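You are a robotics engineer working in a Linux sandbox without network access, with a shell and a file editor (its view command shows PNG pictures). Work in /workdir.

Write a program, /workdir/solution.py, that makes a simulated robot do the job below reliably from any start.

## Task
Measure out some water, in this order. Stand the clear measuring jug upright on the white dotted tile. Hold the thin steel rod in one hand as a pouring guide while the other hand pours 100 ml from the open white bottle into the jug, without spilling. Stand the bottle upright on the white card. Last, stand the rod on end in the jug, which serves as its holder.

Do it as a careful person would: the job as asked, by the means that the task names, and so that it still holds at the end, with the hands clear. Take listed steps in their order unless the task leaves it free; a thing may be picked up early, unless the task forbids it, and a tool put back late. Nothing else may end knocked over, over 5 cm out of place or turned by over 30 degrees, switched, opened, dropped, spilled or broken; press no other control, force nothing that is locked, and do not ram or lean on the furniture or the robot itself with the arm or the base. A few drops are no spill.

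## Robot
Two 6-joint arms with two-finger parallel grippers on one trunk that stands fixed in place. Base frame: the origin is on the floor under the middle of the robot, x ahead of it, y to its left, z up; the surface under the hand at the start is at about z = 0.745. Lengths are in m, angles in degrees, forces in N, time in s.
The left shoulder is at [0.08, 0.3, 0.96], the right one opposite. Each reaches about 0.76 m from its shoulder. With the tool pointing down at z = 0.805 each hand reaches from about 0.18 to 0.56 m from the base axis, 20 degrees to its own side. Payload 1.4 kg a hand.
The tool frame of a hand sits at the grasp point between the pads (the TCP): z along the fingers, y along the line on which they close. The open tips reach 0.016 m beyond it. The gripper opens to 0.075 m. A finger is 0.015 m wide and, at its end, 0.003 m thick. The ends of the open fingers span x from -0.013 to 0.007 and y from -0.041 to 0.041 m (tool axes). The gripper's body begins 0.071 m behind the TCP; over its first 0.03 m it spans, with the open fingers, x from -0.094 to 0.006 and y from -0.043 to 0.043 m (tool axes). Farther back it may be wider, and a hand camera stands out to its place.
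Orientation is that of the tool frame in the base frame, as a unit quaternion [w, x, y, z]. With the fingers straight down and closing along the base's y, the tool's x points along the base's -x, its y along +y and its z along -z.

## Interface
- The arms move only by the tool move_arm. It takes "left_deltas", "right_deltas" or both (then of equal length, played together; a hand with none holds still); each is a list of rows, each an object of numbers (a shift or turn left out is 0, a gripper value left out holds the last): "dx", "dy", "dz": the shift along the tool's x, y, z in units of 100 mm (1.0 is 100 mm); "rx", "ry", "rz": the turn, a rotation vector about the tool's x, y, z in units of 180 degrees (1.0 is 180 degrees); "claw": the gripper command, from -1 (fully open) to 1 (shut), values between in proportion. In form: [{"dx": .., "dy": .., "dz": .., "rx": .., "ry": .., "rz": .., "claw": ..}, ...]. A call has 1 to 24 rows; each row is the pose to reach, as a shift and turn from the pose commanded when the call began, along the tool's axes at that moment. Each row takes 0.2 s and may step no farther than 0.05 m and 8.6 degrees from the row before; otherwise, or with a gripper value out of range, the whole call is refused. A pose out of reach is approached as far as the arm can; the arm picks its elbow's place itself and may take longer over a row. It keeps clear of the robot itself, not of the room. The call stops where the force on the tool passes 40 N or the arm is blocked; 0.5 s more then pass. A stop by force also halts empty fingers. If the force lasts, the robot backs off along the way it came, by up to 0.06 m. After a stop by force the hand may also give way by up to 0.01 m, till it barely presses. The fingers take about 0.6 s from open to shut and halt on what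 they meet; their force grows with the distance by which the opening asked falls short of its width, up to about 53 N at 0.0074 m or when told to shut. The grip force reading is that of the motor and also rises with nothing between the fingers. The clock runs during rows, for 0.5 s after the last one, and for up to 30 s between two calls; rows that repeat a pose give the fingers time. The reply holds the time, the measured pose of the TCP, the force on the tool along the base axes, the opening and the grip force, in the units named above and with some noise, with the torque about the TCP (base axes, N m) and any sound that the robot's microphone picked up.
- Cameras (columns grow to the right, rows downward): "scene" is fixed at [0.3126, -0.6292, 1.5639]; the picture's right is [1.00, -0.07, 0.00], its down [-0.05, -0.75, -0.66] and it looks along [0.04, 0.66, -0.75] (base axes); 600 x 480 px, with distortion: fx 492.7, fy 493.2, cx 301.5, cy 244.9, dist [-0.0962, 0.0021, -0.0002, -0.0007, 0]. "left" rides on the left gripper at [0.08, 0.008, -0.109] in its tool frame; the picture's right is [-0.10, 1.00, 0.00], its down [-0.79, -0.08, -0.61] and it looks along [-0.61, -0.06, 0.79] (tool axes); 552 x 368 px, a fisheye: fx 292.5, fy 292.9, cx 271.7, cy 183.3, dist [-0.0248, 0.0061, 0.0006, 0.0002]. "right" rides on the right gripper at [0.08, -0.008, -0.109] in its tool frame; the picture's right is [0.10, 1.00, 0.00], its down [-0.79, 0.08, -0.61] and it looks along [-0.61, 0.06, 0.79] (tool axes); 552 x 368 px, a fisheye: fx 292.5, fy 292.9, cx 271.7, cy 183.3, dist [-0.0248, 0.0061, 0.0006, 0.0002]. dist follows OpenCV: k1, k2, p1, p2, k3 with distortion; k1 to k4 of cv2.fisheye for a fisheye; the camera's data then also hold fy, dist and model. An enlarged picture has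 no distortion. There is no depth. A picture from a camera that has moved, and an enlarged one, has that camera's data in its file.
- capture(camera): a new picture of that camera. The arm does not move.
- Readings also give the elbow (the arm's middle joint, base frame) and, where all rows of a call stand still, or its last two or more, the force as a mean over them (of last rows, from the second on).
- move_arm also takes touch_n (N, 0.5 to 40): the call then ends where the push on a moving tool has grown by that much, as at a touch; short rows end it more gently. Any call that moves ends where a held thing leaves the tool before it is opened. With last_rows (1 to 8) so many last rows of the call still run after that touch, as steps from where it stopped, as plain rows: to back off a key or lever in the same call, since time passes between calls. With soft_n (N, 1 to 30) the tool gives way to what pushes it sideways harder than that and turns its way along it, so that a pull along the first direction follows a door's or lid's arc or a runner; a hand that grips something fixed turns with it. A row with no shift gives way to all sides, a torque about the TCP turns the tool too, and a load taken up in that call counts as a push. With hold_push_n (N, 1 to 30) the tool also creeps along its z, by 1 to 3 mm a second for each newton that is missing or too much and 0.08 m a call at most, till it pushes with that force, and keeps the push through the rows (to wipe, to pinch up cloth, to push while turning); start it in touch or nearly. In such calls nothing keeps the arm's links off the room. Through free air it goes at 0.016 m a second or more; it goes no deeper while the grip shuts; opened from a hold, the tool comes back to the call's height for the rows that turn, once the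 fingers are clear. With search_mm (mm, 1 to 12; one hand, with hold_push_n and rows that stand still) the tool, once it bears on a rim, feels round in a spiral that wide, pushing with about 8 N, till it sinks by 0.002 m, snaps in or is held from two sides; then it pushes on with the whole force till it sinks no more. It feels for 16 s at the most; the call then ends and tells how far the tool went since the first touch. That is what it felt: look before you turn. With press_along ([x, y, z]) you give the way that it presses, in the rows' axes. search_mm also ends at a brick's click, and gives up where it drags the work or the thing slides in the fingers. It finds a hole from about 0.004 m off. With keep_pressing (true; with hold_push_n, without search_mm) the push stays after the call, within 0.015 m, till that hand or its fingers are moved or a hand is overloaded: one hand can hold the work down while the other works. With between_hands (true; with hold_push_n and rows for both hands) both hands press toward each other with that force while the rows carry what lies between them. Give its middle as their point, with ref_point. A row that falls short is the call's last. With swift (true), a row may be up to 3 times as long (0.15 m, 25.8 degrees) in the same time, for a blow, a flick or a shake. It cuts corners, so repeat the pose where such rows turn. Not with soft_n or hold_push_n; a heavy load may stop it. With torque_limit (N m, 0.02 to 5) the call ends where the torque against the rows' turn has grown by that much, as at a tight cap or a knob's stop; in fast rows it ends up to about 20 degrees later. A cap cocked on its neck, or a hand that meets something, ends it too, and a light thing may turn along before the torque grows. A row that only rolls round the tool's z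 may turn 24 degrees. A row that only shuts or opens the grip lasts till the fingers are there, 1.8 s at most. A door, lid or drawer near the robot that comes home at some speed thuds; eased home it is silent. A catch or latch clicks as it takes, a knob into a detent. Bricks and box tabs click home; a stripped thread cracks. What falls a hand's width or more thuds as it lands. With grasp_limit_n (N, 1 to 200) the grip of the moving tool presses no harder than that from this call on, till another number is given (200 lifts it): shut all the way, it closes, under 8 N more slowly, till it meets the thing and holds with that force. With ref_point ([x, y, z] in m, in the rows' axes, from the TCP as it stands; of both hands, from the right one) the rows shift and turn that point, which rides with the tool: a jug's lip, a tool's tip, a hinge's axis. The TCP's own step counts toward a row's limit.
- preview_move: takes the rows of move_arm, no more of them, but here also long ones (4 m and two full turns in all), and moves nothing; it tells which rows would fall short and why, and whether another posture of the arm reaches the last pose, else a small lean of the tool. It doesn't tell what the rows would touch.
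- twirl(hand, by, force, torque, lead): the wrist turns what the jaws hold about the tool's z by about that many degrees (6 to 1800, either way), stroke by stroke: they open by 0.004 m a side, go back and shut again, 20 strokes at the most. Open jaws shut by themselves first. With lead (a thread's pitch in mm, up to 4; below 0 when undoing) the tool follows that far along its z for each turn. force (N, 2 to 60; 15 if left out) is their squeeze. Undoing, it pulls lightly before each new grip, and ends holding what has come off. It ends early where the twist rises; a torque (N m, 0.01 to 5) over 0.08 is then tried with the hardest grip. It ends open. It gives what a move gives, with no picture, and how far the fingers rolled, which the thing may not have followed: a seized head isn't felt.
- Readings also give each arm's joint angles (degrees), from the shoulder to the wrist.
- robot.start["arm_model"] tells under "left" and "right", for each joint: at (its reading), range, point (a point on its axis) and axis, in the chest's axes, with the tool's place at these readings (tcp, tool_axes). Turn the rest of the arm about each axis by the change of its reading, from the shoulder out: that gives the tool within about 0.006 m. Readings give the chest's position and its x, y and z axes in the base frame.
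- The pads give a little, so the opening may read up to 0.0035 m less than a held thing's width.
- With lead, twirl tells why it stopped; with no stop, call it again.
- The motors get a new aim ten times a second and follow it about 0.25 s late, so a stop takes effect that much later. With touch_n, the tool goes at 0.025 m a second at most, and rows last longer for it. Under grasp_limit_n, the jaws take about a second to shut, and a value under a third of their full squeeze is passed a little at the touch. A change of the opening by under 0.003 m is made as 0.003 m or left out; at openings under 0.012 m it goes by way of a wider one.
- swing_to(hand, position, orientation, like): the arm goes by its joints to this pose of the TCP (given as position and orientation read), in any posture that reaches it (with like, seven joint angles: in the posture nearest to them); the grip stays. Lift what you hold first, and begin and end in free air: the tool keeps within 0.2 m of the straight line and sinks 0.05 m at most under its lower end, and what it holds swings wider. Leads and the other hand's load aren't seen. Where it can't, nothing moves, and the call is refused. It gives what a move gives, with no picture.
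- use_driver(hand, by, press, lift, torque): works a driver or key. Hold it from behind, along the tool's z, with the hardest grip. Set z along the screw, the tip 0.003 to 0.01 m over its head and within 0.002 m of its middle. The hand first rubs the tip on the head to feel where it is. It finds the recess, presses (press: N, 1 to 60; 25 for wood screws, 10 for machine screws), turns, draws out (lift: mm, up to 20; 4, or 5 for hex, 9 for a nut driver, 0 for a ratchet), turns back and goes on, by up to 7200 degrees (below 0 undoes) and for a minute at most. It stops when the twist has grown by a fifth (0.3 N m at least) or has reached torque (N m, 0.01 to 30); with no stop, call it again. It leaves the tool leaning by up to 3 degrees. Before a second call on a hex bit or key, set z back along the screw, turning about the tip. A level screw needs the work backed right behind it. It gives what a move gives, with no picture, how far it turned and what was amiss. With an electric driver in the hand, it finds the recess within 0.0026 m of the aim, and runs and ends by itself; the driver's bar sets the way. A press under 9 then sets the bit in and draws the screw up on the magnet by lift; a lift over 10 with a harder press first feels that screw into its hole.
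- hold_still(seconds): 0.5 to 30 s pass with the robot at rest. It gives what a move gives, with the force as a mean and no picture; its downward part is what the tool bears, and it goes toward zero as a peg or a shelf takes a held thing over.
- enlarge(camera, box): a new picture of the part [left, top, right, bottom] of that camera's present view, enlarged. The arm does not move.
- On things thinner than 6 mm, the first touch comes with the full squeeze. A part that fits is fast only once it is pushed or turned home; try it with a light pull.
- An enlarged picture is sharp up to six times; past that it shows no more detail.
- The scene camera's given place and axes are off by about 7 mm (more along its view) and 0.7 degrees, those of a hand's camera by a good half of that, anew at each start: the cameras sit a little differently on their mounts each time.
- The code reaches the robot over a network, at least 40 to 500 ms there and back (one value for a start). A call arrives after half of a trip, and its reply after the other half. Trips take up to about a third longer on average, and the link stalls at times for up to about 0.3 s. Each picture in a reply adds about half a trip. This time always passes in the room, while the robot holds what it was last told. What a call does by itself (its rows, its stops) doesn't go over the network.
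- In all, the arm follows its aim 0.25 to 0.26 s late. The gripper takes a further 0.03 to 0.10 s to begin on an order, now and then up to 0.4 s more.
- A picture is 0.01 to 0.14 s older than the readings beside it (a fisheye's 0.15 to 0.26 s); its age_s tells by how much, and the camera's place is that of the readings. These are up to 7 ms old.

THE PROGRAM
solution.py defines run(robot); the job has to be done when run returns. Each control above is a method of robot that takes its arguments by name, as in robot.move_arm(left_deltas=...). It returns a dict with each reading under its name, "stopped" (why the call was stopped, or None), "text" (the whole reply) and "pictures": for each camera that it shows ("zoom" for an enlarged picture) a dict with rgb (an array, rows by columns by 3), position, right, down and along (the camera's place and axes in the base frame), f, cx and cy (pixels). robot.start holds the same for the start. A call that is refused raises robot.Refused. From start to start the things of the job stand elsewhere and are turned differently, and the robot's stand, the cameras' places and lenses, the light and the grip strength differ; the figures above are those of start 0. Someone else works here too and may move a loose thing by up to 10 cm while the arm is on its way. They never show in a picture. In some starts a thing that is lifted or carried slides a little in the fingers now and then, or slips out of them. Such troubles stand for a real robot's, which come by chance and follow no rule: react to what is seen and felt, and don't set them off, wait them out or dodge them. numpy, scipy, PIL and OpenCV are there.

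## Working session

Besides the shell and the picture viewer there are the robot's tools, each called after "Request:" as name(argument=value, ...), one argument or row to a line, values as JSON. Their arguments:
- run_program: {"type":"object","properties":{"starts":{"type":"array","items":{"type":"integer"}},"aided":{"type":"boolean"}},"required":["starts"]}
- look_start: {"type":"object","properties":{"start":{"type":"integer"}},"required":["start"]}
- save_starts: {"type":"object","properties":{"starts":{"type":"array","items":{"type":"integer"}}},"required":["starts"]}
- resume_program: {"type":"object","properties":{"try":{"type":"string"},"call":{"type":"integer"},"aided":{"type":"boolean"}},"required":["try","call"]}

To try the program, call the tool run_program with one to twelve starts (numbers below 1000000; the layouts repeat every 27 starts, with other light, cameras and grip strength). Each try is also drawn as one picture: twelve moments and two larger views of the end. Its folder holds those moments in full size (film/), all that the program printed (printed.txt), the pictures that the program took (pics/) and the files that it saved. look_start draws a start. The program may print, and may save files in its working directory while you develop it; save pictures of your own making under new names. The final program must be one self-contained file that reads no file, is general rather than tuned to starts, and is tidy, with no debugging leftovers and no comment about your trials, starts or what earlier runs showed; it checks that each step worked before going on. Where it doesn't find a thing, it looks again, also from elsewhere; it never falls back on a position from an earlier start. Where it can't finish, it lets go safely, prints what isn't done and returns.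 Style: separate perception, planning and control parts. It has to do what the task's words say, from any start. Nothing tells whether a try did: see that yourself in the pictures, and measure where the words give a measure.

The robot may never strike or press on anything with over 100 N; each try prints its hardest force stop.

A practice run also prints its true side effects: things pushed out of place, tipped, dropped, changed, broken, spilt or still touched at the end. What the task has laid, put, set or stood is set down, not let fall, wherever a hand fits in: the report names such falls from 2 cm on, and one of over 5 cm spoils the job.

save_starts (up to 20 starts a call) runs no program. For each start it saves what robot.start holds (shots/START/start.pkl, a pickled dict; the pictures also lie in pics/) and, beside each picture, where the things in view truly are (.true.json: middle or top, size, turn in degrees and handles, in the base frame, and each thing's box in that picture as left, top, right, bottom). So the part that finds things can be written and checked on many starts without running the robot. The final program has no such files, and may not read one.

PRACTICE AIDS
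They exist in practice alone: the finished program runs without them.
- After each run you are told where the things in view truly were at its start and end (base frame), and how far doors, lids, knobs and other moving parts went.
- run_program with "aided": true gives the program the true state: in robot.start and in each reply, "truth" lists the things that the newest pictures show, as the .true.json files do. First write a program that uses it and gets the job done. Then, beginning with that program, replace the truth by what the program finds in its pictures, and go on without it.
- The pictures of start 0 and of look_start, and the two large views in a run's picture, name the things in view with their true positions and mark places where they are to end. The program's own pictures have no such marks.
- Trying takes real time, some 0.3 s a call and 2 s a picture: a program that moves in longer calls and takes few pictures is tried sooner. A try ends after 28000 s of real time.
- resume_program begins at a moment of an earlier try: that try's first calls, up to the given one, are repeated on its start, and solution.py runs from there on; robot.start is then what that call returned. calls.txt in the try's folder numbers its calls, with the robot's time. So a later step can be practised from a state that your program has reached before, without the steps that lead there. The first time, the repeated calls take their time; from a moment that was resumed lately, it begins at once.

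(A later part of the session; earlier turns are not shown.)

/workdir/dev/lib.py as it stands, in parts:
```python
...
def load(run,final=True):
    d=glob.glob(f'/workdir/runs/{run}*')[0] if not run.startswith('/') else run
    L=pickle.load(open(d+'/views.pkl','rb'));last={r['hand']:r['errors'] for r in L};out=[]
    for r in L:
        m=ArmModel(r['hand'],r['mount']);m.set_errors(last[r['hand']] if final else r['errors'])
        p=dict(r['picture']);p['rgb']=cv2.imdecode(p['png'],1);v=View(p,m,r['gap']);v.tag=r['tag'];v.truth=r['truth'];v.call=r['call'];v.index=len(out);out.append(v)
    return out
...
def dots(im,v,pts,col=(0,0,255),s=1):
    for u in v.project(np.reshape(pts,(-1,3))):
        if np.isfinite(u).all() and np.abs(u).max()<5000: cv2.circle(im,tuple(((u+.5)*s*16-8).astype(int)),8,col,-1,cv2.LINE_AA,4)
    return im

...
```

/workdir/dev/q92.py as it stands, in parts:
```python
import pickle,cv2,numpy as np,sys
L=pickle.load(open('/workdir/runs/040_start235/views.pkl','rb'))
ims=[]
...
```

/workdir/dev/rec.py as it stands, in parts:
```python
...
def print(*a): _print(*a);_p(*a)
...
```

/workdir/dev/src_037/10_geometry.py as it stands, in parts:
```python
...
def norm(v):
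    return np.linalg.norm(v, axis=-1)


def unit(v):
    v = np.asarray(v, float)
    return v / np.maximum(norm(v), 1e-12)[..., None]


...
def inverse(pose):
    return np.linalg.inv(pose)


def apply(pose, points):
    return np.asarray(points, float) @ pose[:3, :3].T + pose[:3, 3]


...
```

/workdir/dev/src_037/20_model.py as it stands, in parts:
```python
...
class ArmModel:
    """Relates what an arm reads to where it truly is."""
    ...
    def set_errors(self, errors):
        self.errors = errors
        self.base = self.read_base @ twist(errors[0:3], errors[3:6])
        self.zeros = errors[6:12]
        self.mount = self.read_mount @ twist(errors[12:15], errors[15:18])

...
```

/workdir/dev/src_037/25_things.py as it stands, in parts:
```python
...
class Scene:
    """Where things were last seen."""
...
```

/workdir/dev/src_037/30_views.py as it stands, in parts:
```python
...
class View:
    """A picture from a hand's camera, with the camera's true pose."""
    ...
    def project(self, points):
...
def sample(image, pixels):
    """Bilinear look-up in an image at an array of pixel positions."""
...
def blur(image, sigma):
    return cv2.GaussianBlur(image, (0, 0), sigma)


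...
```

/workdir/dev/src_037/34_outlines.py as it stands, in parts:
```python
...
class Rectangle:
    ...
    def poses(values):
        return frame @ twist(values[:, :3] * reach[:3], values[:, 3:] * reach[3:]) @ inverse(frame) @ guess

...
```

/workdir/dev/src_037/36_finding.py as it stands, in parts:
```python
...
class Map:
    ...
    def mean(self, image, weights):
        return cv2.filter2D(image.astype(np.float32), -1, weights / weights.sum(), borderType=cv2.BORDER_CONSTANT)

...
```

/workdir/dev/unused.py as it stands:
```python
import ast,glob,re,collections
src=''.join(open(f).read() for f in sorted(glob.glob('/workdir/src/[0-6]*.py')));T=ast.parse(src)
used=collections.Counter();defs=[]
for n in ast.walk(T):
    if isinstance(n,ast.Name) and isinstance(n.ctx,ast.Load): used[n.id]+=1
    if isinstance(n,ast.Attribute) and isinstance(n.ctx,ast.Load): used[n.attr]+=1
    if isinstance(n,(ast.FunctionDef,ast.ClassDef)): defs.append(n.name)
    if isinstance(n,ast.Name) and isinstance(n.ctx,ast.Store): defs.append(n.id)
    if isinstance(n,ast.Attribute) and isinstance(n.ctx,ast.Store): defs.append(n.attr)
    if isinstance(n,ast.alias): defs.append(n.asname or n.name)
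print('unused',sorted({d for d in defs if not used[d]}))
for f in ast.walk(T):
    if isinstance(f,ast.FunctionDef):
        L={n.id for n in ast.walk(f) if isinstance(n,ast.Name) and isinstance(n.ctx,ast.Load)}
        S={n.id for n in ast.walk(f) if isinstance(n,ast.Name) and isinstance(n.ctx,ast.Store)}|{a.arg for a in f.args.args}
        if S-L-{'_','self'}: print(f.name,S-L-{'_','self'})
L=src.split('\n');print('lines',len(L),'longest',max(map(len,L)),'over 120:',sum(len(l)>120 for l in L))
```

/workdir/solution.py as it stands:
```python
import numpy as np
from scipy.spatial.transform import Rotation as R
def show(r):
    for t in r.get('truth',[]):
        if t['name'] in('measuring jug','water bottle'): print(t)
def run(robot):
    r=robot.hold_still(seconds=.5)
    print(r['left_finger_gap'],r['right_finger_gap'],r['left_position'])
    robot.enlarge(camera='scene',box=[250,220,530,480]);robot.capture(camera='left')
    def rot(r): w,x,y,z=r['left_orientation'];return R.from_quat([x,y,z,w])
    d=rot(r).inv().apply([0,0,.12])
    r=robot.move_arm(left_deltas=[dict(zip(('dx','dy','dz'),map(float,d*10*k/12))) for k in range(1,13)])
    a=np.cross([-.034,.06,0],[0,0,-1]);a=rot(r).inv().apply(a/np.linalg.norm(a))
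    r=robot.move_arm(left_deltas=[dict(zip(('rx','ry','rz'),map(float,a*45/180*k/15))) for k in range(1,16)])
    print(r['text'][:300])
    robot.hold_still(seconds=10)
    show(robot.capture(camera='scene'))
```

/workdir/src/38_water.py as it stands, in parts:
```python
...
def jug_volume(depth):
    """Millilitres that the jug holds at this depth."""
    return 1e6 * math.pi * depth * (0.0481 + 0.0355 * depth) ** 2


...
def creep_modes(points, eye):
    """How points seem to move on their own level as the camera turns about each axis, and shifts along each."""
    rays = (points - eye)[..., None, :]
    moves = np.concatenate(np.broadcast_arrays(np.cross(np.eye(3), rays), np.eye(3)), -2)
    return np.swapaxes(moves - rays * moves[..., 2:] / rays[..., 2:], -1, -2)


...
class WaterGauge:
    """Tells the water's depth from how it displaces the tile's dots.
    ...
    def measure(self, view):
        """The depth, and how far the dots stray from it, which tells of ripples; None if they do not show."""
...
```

Request:
resume_program(
  try="040_start235",
  call=826,
  aided=true,
)

```text
start 235: the program ran to its end; ended at 1503 s after 7 calls; force stops 0; side effects: jug tipped; spilled 31 ml or g; jug is still touched; something was spilt; picture: runs/042_start235/film.png
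truly, at the start (base frame, m): measuring jug middle [0.576, 0.16, 0.817], turned 47.0 degrees; calibration tile middle [0.336, 0.039, 0.753], turned -101.0 degrees; extension bar middle [0.345, 0.227, 0.754], turned 108.0 degrees; water bottle middle [0.41, -0.242, 0.839], turned -98.0 degrees; index card middle [0.519, -0.206, 0.746], turned 3.0 degrees; bottle cap middle [0.58, 0.32, 0.753], turned 0.0 degrees
truly, at the end (base frame, m): measuring jug middle [0.541, -0.321, 1.107], turned -55.0 degrees; calibration tile middle [0.336, 0.039, 0.753], turned -101.0 degrees; extension bar middle [0.387, -0.152, 0.754], turned 68.0 degrees; water bottle middle [0.52, -0.205, 0.841], turned -53.0 degrees; index card middle [0.519, -0.205, 0.746], turned 3.0 degrees
0.0052 0.0751 [0.4619, -0.3051, 0.9732]
time: 1491.9
left_position: [0.4515, -0.2928, 1.1216]
left_orientation: [0.746, 0.078, 0.299, -0.59]
left_wrist_force: [-3.8, 5.1, 1.3]
left_wrist_torque: [-0.05, 0.03, 0.0]
left_finger_gap: 0.0052
left_grip_force: 59.9
left_joint angles: [55.6, 88.7, 0.0, 18.5, -71.2, 91.5, 21.6]
left_elbow: [0.22,
{'name': 'measuring jug', 'centre': [0.541, -0.321, 1.107], 'size': [0.173, 0.12, 0.145], 'yaw': -55.0, 'tilt': 129, 'foot_top_z': [0.991, 1.223], 'handles': [[0.568, -0.358, 1.04]]}
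{'name': 'water bottle', 'centre': [0.52, -0.205, 0.841], 'size': [0.068, 0.068, 0.188], 'yaw': -53.0, 'tilt': 0, 'foot_top_z': [0.747, 0.935]}
```

```bash
cd /workdir && cat src/[0-6]*.py > solution.py && ls runs/042_start235/pics && python - <<'E'
import cv2,glob,numpy as np
f=sorted(glob.glob('/workdir/runs/042_start235/pics/*.png'));print(f)
ims=[cv2.resize(cv2.imread(x),(640,520)) for x in f if 'zoom' in x or 'left' in x or 'scene' in x][:6]
while len(ims)<6: ims.append(np.zeros_like(ims[0]))
cv2.imwrite('/workdir/dev/a.png',np.vstack([np.hstack(ims[:3]),np.hstack(ims[3:])]))
E
```

```text
889_zoom.json
889_zoom.png
890_left.json
890_left.png
894_scene.json
894_scene.png
['/workdir/runs/042_start235/pics/889_zoom.png', '/workdir/runs/042_start235/pics/890_left.png', '/workdir/runs/042_start235/pics/894_scene.png']
```

View /workdir/dev/a.png

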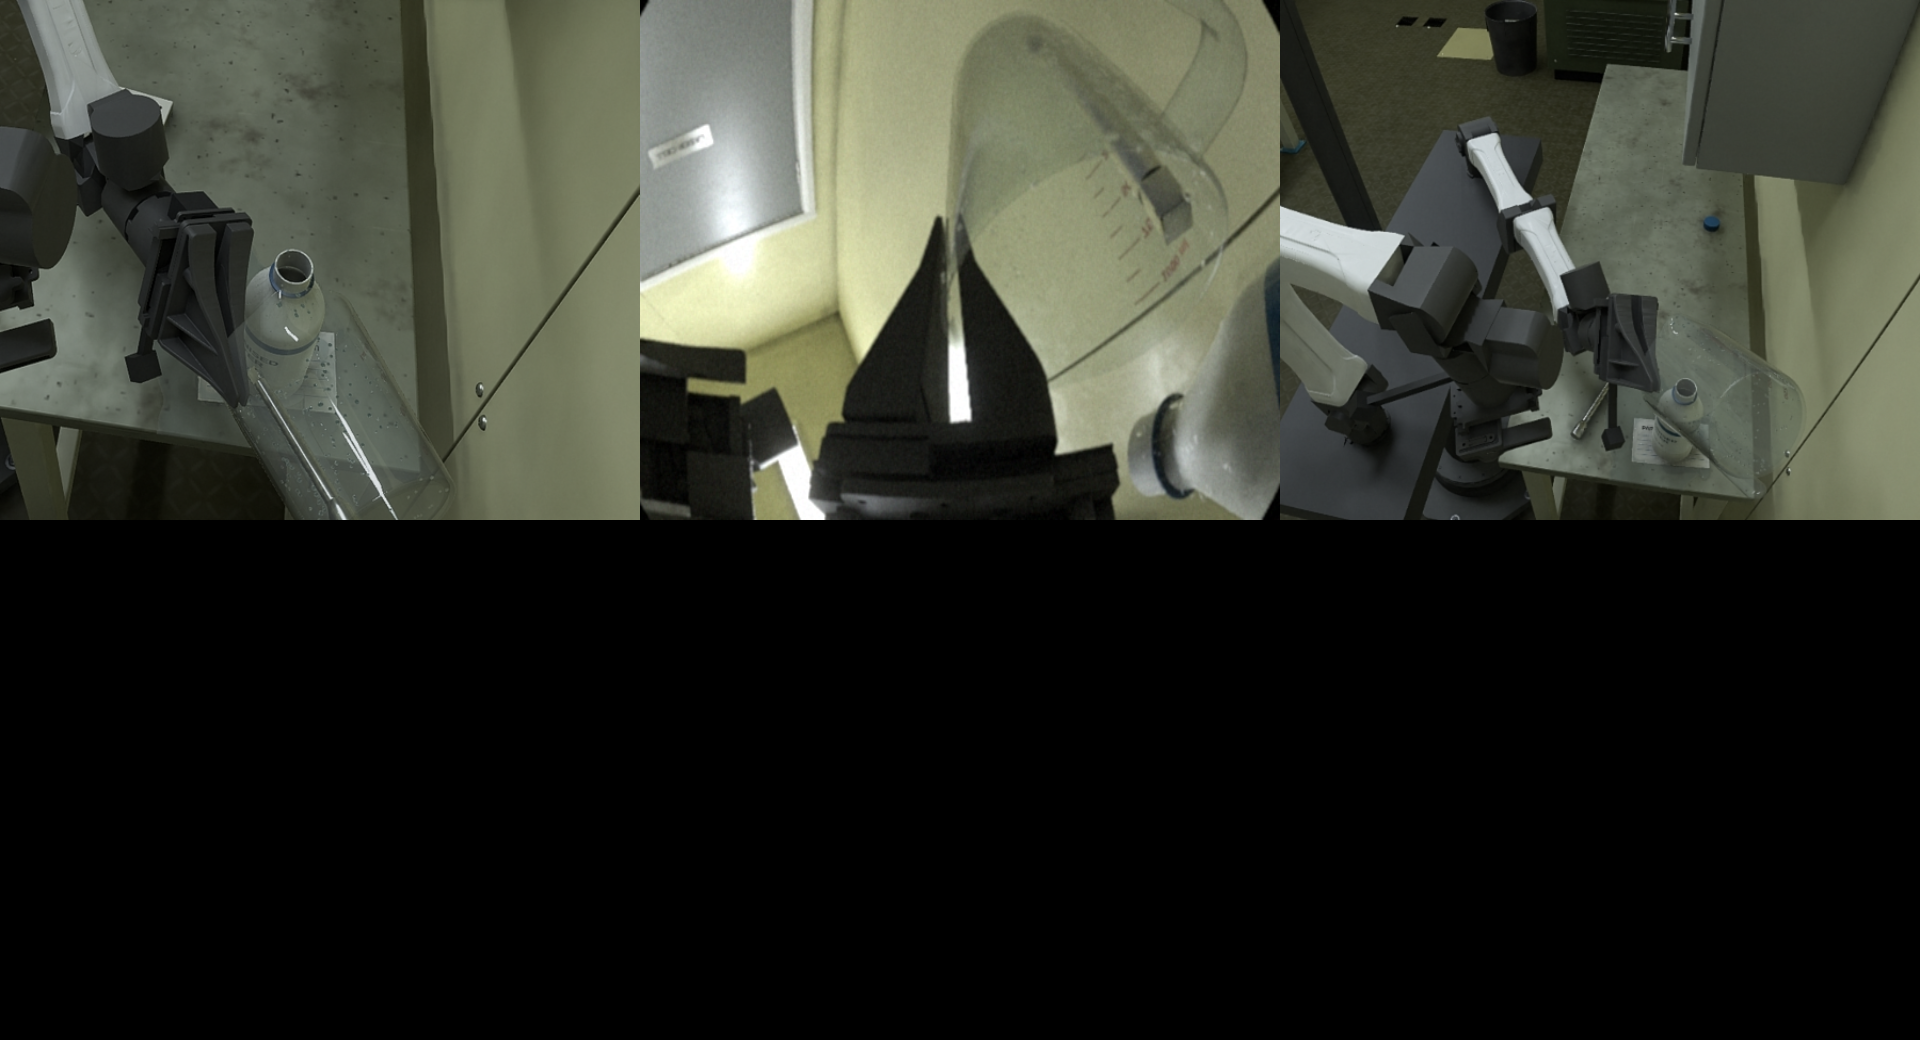

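```bash
cd /workdir/dev && export OMP_NUM_THREADS=1 OPENBLAS_NUM_THREADS=1 && cat > q93.py <<'E'
from lib import *
from scipy.optimize import brentq
L=pickle.load(open('/workdir/runs/040_start235/views.pkl','rb'))
def view(i):
    r=L[i];m=ArmModel(r['hand'],r['mount']);m.set_errors(r['errors']);p=dict(r['picture']);p['rgb']=cv2.imdecode(p['png'],1);return View(p,m,r['gap'])
sc=Scene();sc.poses.update(L[297]['scene']);sc.bench_edge=L[297]['edge']
g=WaterGauge([view(i) for i in range(128,133)],sc,0.0)
jug=g.dots@inverse(sc.dots())@sc['jug']
# the waterline: strongest change of colour (blue-green against grey) along rays from the jug's axis
def edge(v,d):
    R=np.arange(.040,.058,.0001);A=np.radians(np.arange(0,360,4))
    P=apply(jug,np.stack([np.outer(np.cos(A),R),np.outer(np.sin(A),R),np.full((len(A),len(R)),d)],-1))
    im=v.rgb.astype(np.float32);c=blur(np.log(im[...,2]+5)-np.log(im[...,0]+5),2)
    s=sample(c,v.project(P));gr=-np.gradient(s,axis=1);k=gr.argmax(1)
    return A,R[k],gr.max(1)
out=[]
for i,ml in ((208,22),(212,41),(216,62),(260,84),(297,98)):
    v=view(i);g.measure(v)
    A,r,q=edge(v,0.003);P=apply(jug,np.c_[np.cos(A)*r,np.sin(A)*r,np.full(len(A),.003)])
    away=unit((jug[:3,3]-v.eye)*[1,1,0]);far=(unit((P-jug[:3,3])*[1,1,0])@away>.9)
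    if i==208: r0=r;h=v.eye[2]-jug[2,3];s=norm((P[far]-v.eye)[:,:2]).mean()/h
    cm=creep_modes(apply(inverse(g.dots),P[far]),apply(inverse(g.dots),v.eye))@g.creep
    rad_=unit(apply(inverse(g.dots),P[far])*[1,1,0]-apply(inverse(g.dots),jug[:3,3])*[1,1,0])
    cr=(cm*rad_).sum(1).mean()
    if i==208: c0=cr
    dd=(np.median((r-r0)[far])-(cr-c0))/(s+.071)
    print(i,'gauge',ml,'waterline rise mm',round(dd*1e3,1),'-> ml',round(jug_volume(.003+dd)),'slope',s.round(2))
E
python q93.py
```

```text
208 gauge 22 waterline rise mm 0.0 -> ml 22 slope 0.43
212 gauge 41 waterline rise mm 2.8 -> ml 42 slope 0.43
216 gauge 62 waterline rise mm 5.6 -> ml 64 slope 0.43
260 gauge 84 waterline rise mm 8.5 -> ml 85 slope 0.43
297 gauge 98 waterline rise mm 10.5 -> ml 100 slope 0.43
```

```bash
cd /workdir && for s in 222 224; do echo == $s; grep -A14 "rod rest" runs/040_start$s/log.txt | grep -v TRUTH | cut -c1-150; done; grep -h "rod in jug" runs/0[34]*/log.txt | awk '{printf "%s ", $7} END {print ""}'; grep -n "ROD_IN_JUG_MATCH" src/*.py; grep -n "def find_rod_in_jug" -A26 src/36_finding.py
```

```text
== 222
[550 t907 v222] rod rest [31. 11.]
[559 t925 v227] in hand rod 0.39 change [-0.6 -0.   1.3] [ 0.3 -0.6 -0.1] err [-2.  3. -1.] yaw 180/179 tilt 30.7/61
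[571 t945 v227] grip left (0.022,) 0.0222 0.1 [-0.6, 0.4, 2.0]
[590 t984 v235] rod in jug 0.16 err [  3. -18.  -5.] yaw 158/175 tilt 26.7/77
[590 t984 v235] Trouble in standing the rod in the jug: the rod is not to be seen in the jug.
[608 t1023 v243] rod in jug 0.27 err [-1.  1. -1.] yaw -176/175 tilt 16.1/77
[608 t1023 v243] == done stand_rod
[620 t1042 v243] The jug holds about 99 ml.
[621 t1042 v243] weigh
[622 t1044 v243] grip left (0.042,) 0.0421 0.0 [1.2, -0.9, 1.0]
[624 t1048 v244] find jug 1 0.21 err [-1.  0.  1.] yaw 174/174 tilt 0.0/0
[624 t1048 v244] still there jug True
[632 t1059 v244] grip left (0,) 0.0078 52.1 [-0.4, -0.6, 0.0]
[636 t1065 v244]   settle left jug [-10, 8, -20] [-2, 2, 1]
== 224
[514 t857 v205] rod rest [35. 15.]
[523 t872 v210] in hand rod 0.30 change [0.7 1.7 1.7] [-0.4  0.1  0.1] err [-1.  0. -1.] yaw 140/141 tilt 33.8/58
[531 t887 v210]   settle left rod [3, -3, 9] [0, 0, 1]
[535 t893 v210] grip left (0.022,) 0.0221 0.0 [-5.9, 5.2, -1.3]
[552 t928 v218] rod in jug 0.17 err [ 2.  1. -4.] yaw 171/139 tilt 26.4/71
[552 t928 v218] Trouble in standing the rod in the jug: the rod is not to be seen in the jug.
[573 t968 v228] rod in jug 0.29 err [-1.  1. -1.] yaw 140/139 tilt 20.8/71
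[573 t968 v228] == done stand_rod
[585 t988 v228] The jug holds about 99 ml.
[586 t988 v228] weigh
[587 t990 v228] grip left (0.042,) 0.0422 0.1 [2.2, 0.7, 1.2]
[589 t994 v229] find jug 1 0.27 err [28. -2.  1.] yaw -0/175 tilt 0.0/0
[589 t994 v229] still there jug True
[598 t1008 v229] grip left (0,) 0.0051 53.5 [-2.3, 1.7, 0.2]
0.32 0.37 0.31 0.30 0.43 0.29 0.20 0.35 0.22 0.34 0.34 0.35 0.20 0.34 0.33 0.23 0.35 0.36 0.33 0.16 0.27 0.17 0.29 0.30 0.28 0.27 0.33 0.27 0.31 
src/36_finding.py:21:ROD_IN_JUG_MATCH = 0.175
src/60_task.py:325:        if match > ROD_IN_JUG_MATCH:
src/60_task.py:327:        return match > ROD_IN_JUG_MATCH
229:def find_rod_in_jug(views, jug):
230-    """The best match for a rod that stands on the jug's floor: its pose and how well it matches."""
231-    lean, bearing, out, veer = grid(rad(np.arange(0, 38, 2)), rad(np.arange(0, 360, 5)), np.arange(0, 0.04, 0.006),
232-                                    rad(np.arange(0, 360, 20)))
233-    rods = leaning_rod(jug[:3, 3] + out[:, None] * heading(bearing + veer), bearing, lean)
234-    reach = norm((rods[:, :3, 3] + ROD_LENGTH * rods[:, :3, 2] - jug[:3, 3])[:, :2])
235-    rods = rods[(lean + bearing == 0) | (np.abs(reach - JUG_RIM + 0.003) < 0.008)]
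236-    scores, places, fits = outline_score(ROD_TOP, rods, views, 0.0015), rods[:, :3] @ [0, 0, 0.11, 1], []
237-    for _ in range(10):
238-        best = scores.argmax()
239-        scores[norm(places - places[best]) < 0.008] = -1
240-        fits.append(fit(ROD_TOP, views, rods[best], [0.06, 0.06, 0, 0.006, 0.006, 0])[0])
241-    return max(((rod, both_sides_match(views, rod)) for rod in fits), key=lambda found: found[1])
242-
243-
```

```bash
cd /workdir && cat src/[0-6]*.py > solution.py && awk 'length>120' solution.py | wc -l && (cd dev && python unused.py) ; python -m pyflakes solution.py 2>&1 | head; grep -nE "open\(|truth|pickle|start [0-9]|trial|run [0-9]" solution.py; md5sum solution.py
```

```text
0
unused ['_', '__getitem__', 'run']
lines 2583 longest 120 over 120: 0
python3.13: No module named pyflakes
524:            trials = np.array([turned + [i, j] for turned in (pattern, pattern[:, ::-1] * [-1, 1])
526:            counts = (norm(trials[:, :, None] - whole[fits]) < 0.1).any(2).sum(1)
529:                found = cv2.perspectiveTransform(trials[best][None], np.linalg.inv(mapping))[0]
680:        trials = RANDOM.multivariate_normal(middle, spread, count)
681:        scores = outline_score(shape, poses(trials), views, blur_size) - caution * (trials ** 2).sum(1)
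682:        best = trials[np.argsort(-scores)[:count // 8]]
a6c891e22bb4b73f4a29f5a6e5fa35dd  solution.py
```

```bash
cd /workdir && cp -r src dev/src_043 && cp solution.py dev/final_v3.py
```

```text
(no output)
```

Request:
run_program(
  starts=[239,240,241,242,243,244,245,246],
)

```text
start 239: the program ran to its end; ended at 966 s after 576 calls; force stops 0; side effects: none; picture: runs/043_start239/film.png
truly, at the start (base frame, m): measuring jug middle [0.572, 0.152, 0.817], turned 56.0 degrees; calibration tile middle [0.313, -0.031, 0.753], turned -26.0 degrees; extension bar middle [0.4, 0.129, 0.754], turned 101.0 degrees; water bottle middle [0.473, -0.157, 0.839], turned -72.0 degrees; index card middle [0.608, -0.14, 0.746], turned 82.0 degrees; bottle cap middle [0.58, 0.32, 0.753], turned 0.0 degrees
truly, at the end (base frame, m): measuring jug middle [0.33, -0.034, 0.833], turned -3.0 degrees; calibration tile middle [0.313, -0.031, 0.753], turned -26.0 degrees; extension bar middle [0.302, 0.005, 0.841], turned 124.0 degrees; water bottle middle [0.611, -0.14, 0.841], turned -42.0 degrees; index card middle [0.61, -0.138, 0.746], turned 82.0 degrees; bottle cap middle [0.58, 0.32, 0.753], turned 0.0 degrees
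truly, parts that move: right wall cupboard door turns from 0 (shut) to 108 (open) degrees: 0 at the start, 0 to 0 on the way, 0 at the end
Trouble in standing the rod in the jug: the rod has slid in the fingers.
The jug holds about 99 ml.

start 240: the program ran to its end; ended at 880 s after 539 calls; force stops 0; side effects: none; picture: runs/043_start240/film.png
truly, at the start (base frame, m): measuring jug middle [0.589, 0.099, 0.817], turned 24.0 degrees; calibration tile middle [0.411, 0.034, 0.753], turned -73.0 degrees; extension bar middle [0.505, 0.294, 0.754], turned -35.0 degrees; water bottle middle [0.371, -0.109, 0.839], turned 139.0 degrees; index card middle [0.62, -0.084, 0.746], turned -137.0 degrees; bottle cap middle [0.63, 0.32, 0.753], turned 0.0 degrees
truly, at the end (base frame, m): measuring jug middle [0.427, 0.041, 0.833], turned 28.0 degrees; calibration tile middle [0.411, 0.034, 0.753], turned -73.0 degrees; extension bar middle [0.386, 0.027, 0.839], turned 178.0 degrees; water bottle middle [0.62, -0.089, 0.841], turned 151.0 degrees; index card middle [0.621, -0.081, 0.746], turned -136.0 degrees; bottle cap middle [0.63, 0.32, 0.753], turned 0.0 degrees
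truly, parts that move: right wall cupboard door turns from 0 (shut) to 108 (open) degrees: 0 at the start, 0 to 0 on the way, 0 at the end
The jug holds about 100 ml.

start 241: the program ran to its end; ended at 1127 s after 591 calls; force stops 0; side effects: none; picture: runs/043_start241/film.png
truly, at the start (base frame, m): measuring jug middle [0.514, 0.095, 0.817], turned -132.0 degrees; calibration tile middle [0.321, 0.029, 0.753], turned 76.0 degrees; extension bar middle [0.264, 0.239, 0.754], turned -81.0 degrees; water bottle middle [0.298, -0.169, 0.839], turned -95.0 degrees; index card middle [0.476, -0.127, 0.746], turned 34.0 degrees; bottle cap middle [0.53, 0.32, 0.753], turned 0.0 degrees
truly, at the end (base frame, m): measuring jug middle [0.305, 0.029, 0.833], turned 173.0 degrees; calibration tile middle [0.321, 0.029, 0.753], turned 76.0 degrees; extension bar middle [0.291, 0.016, 0.84], turned -167.0 degrees; water bottle middle [0.478, -0.126, 0.841], turned -85.0 degrees; index card middle [0.478, -0.125, 0.746], turned 34.0 degrees; bottle cap middle [0.53, 0.32, 0.753], turned 0.0 degrees
truly, parts that move: right wall cupboard door turns from 0 (shut) to 108 (open) degrees: 0 at the start, 0 to 0 on the way, 0 at the end
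Trouble in standing the jug on the tile: the jug does not stand in the middle of the tile.
The jug holds about 98 ml.

start 242: the program ran to its end; ended at 1141 s after 689 calls; force stops 0; side effects: none; picture: runs/043_start242/film.png
truly, at the start (base frame, m): measuring jug middle [0.611, 0.078, 0.817], turned -175.0 degrees; calibration tile middle [0.393, -0.113, 0.753], turned -154.0 degrees; extension bar middle [0.422, 0.032, 0.754], turned -179.0 degrees; water bottle middle [0.397, -0.243, 0.839], turned 30.0 degrees; index card middle [0.601, -0.214, 0.746], turned -97.0 degrees; bottle cap middle [0.63, 0.27, 0.753], turned 0.0 degrees
truly, at the end (base frame, m): measuring jug middle [0.383, -0.115, 0.833], turned 179.0 degrees; calibration tile middle [0.393, -0.113, 0.753], turned -155.0 degrees; extension bar middle [0.368, -0.11, 0.84], turned 164.0 degrees; water bottle middle [0.601, -0.213, 0.841], turned 88.0 degrees; index card middle [0.602, -0.213, 0.746], turned -97.0 degrees; bottle cap middle [0.63, 0.27, 0.753], turned 0.0 degrees
truly, parts that move: right wall cupboard door turns from 0 (shut) to 108 (open) degrees: 0 at the start, 0 to 0 on the way, 0 at the end
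Trouble in pouring the water along the rod: move_arm: stopped in row 7 (left hand): the held thing left the tool; the commanded pose is now the measured one.
Trouble in pouring the water along the rod: the bottle has slid in the fingers.
Trouble in pouring the water along the rod: there is no way to pour.
The jug holds about 99 ml.

start 243: the program ran to its end; ended at 878 s after 536 calls; force stops 0; side effects: none; picture: runs/043_start243/film.png
truly, at the start (base frame, m): measuring jug middle [0.571, -0.065, 0.817], turned -155.0 degrees; calibration tile middle [0.317, -0.067, 0.753], turned 104.0 degrees; extension bar middle [0.356, 0.167, 0.754], turned 127.0 degrees; water bottle middle [0.391, -0.187, 0.839], turned 163.0 degrees; index card middle [0.517, -0.262, 0.746], turned -20.0 degrees; bottle cap middle [0.58, 0.27, 0.753], turned 0.0 degrees
truly, at the end (base frame, m): measuring jug middle [0.308, -0.065, 0.833], turned 152.0 degrees; calibration tile middle [0.317, -0.067, 0.753], turned 104.0 degrees; extension bar middle [0.284, -0.059, 0.84], turned 129.0 degrees; water bottle middle [0.522, -0.264, 0.841], turned -157.0 degrees; index card middle [0.519, -0.261, 0.746], turned -20.0 degrees; bottle cap middle [0.58, 0.27, 0.753], turned 0.0 degrees
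The jug holds about 99 ml.

start 244: the program ran to its end; ended at 992 s after 535 calls; force stops 0; side effects: none; picture: runs/043_start244/film.png
truly, at the start (base frame, m): measuring jug middle [0.572, 0.129, 0.817], turned 175.0 degrees; calibration tile middle [0.337, -0.001, 0.753], turned -1.0 degrees; extension bar middle [0.362, 0.138, 0.754], turned -64.0 degrees; water bottle middle [0.406, -0.137, 0.839], turned 104.0 degrees; index card middle [0.587, -0.107, 0.746], turned -23.0 degrees; bottle cap middle [0.63, 0.32, 0.753], turned 0.0 degrees
truly, at the end (base frame, m): measuring jug middle [0.328, 0.007, 0.833], turned 124.0 degrees; calibration tile middle [0.337, -0.001, 0.753], turned -1.0 degrees; extension bar middle [0.342, 0.024, 0.84], turned 82.0 degrees; water bottle middle [0.586, -0.11, 0.841], turned 149.0 degrees; index card middle [0.587, -0.109, 0.746], turned -23.0 degrees; bottle cap middle [0.63, 0.32, 0.753], turned 0.0 degrees
The jug holds about 99 ml.

start 245: the program ran to its end; ended at 1042 s after 621 calls; force stops 0; side effects: none; picture: runs/043_start245/film.png
truly, at the start (base frame, m): measuring jug middle [0.693, 0.128, 0.817], turned -102.0 degrees; calibration tile middle [0.419, -0.056, 0.753], turned -33.0 degrees; extension bar middle [0.493, 0.323, 0.754], turned 129.0 degrees; water bottle middle [0.37, -0.209, 0.839], turned -85.0 degrees; index card middle [0.63, -0.234, 0.746], turned 92.0 degrees; bottle cap middle [0.68, 0.32, 0.753], turned 0.0 degrees; masking tape middle [0.698, 0.23, 1.18], turned -89.0 degrees
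truly, at the end (base frame, m): measuring jug middle [0.409, -0.06, 0.833], turned 178.0 degrees; calibration tile middle [0.419, -0.056, 0.753], turned -33.0 degrees; extension bar middle [0.391, -0.06, 0.84], turned 164.0 degrees; water bottle middle [0.631, -0.237, 0.841], turned -71.0 degrees; index card middle [0.632, -0.234, 0.746], turned 92.0 degrees
truly, parts that move: right wall cupboard door turns from 0 (shut) to 108 (open) degrees: 0 at the start, 0 to 0 on the way, 0 at the end
The jug holds about 99 ml.

start 246: the program ran to its end; ended at 1005 s after 537 calls; force stops 0; side effects: none; picture: runs/043_start246/film.png
truly, at the start (base frame, m): measuring jug middle [0.463, 0.044, 0.817], turned 127.0 degrees; calibration tile middle [0.258, -0.081, 0.753], turned 99.0 degrees; extension bar middle [0.26, 0.28, 0.754], turned 164.0 degrees; water bottle middle [0.389, -0.218, 0.839], turned 91.0 degrees; index card middle [0.533, -0.201, 0.746], turned -76.0 degrees; bottle cap middle [0.53, 0.32, 0.753], turned 0.0 degrees
truly, at the end (base frame, m): measuring jug middle [0.274, -0.079, 0.833], turned 47.0 degrees; calibration tile middle [0.258, -0.081, 0.753], turned 99.0 degrees; extension bar middle [0.233, -0.084, 0.84], turned 165.0 degrees; water bottle middle [0.538, -0.203, 0.841], turned 120.0 degrees; index card middle [0.535, -0.2, 0.746], turned -76.0 degrees; bottle cap middle [0.53, 0.32, 0.753], turned 0.0 degrees
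truly, parts that move: left wall cupboard door turns from 0 (shut) to 108 (open) degrees: 0 at the start, 0 to 0 on the way, 0 at the end; right wall cupboard door turns from 0 (shut) to 108 (open) degrees: 0 at the start, 0 to 0 on the way, 0 at the end
Trouble in standing the rod in the jug: move_arm: right hand out of reach, approached as far as the arm can: row 4 (row 4: the arm would meet the robot's body; short by 0.017 m and 3.0 degrees).
Trouble in standing the rod in the jug: move_arm: right hand out of reach, approached as far as the arm can: row 1 (row 1: the arm would meet the robot's body; short by 0.003 m and 2.0 degrees).
The jug holds about 99 ml.
```

```bash
cd /workdir && python - <<'E'
import cv2,numpy as np
ims=[]
for s in range(239,247):
    f=cv2.imread(f'runs/043_start{s}/film.png');im=f[600:1000,70:570].copy();cv2.putText(im,str(s),(4,24),0,.8,(0,255,255),2);ims.append(im)
cv2.imwrite('dev/a.png',np.vstack([np.hstack(ims[:4]),np.hstack(ims[4:])]))
E
cat dev/pics.py | head -40; ls runs/043_start242/pics | wc -l
```

```text
from lib import *
import json
def pic_views(run,gap=.066):
    d=f'/workdir/runs/{run}';fs=sorted(glob.glob(d+'/pics/*.png'),key=lambda f:int(os.path.basename(f).split('_')[0]));fs=[f for f in fs if not os.path.basename(f).startswith('000_')]
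    P=[l.split() for l in open(d+'/calls.txt')];P=[l for l in P if l[3] in('capture','enlarge')]
    return [(int(l[0]),float(l[1]),f) for l,f in zip(P,fs)]
_m=pickle.load(open('/workdir/runs/036_start109/views.pkl','rb'));MOUNT={r['hand']:r['mount'] for r in _m}
def view(f,hand,gap,model=None):
    p=json.load(open(f[:-4]+'.json'));p['rgb']=cv2.imread(f)[:,:,::-1].copy()
    return View(p,model or ArmModel(hand,MOUNT[hand]),gap)
def set_mounts(start):
    s=pickle.load(open(f'/workdir/shots/{start}/start.pkl','rb'))
    for h in SIDES:
        P=shift(s[h+'_position']);P[:3,:3]=Rotation.from_quat(np.roll(s[h+'_orientation'],-1)).as_matrix();MOUNT[h]=inverse(P)@camera_pose(s['pictures'][h])
522
```

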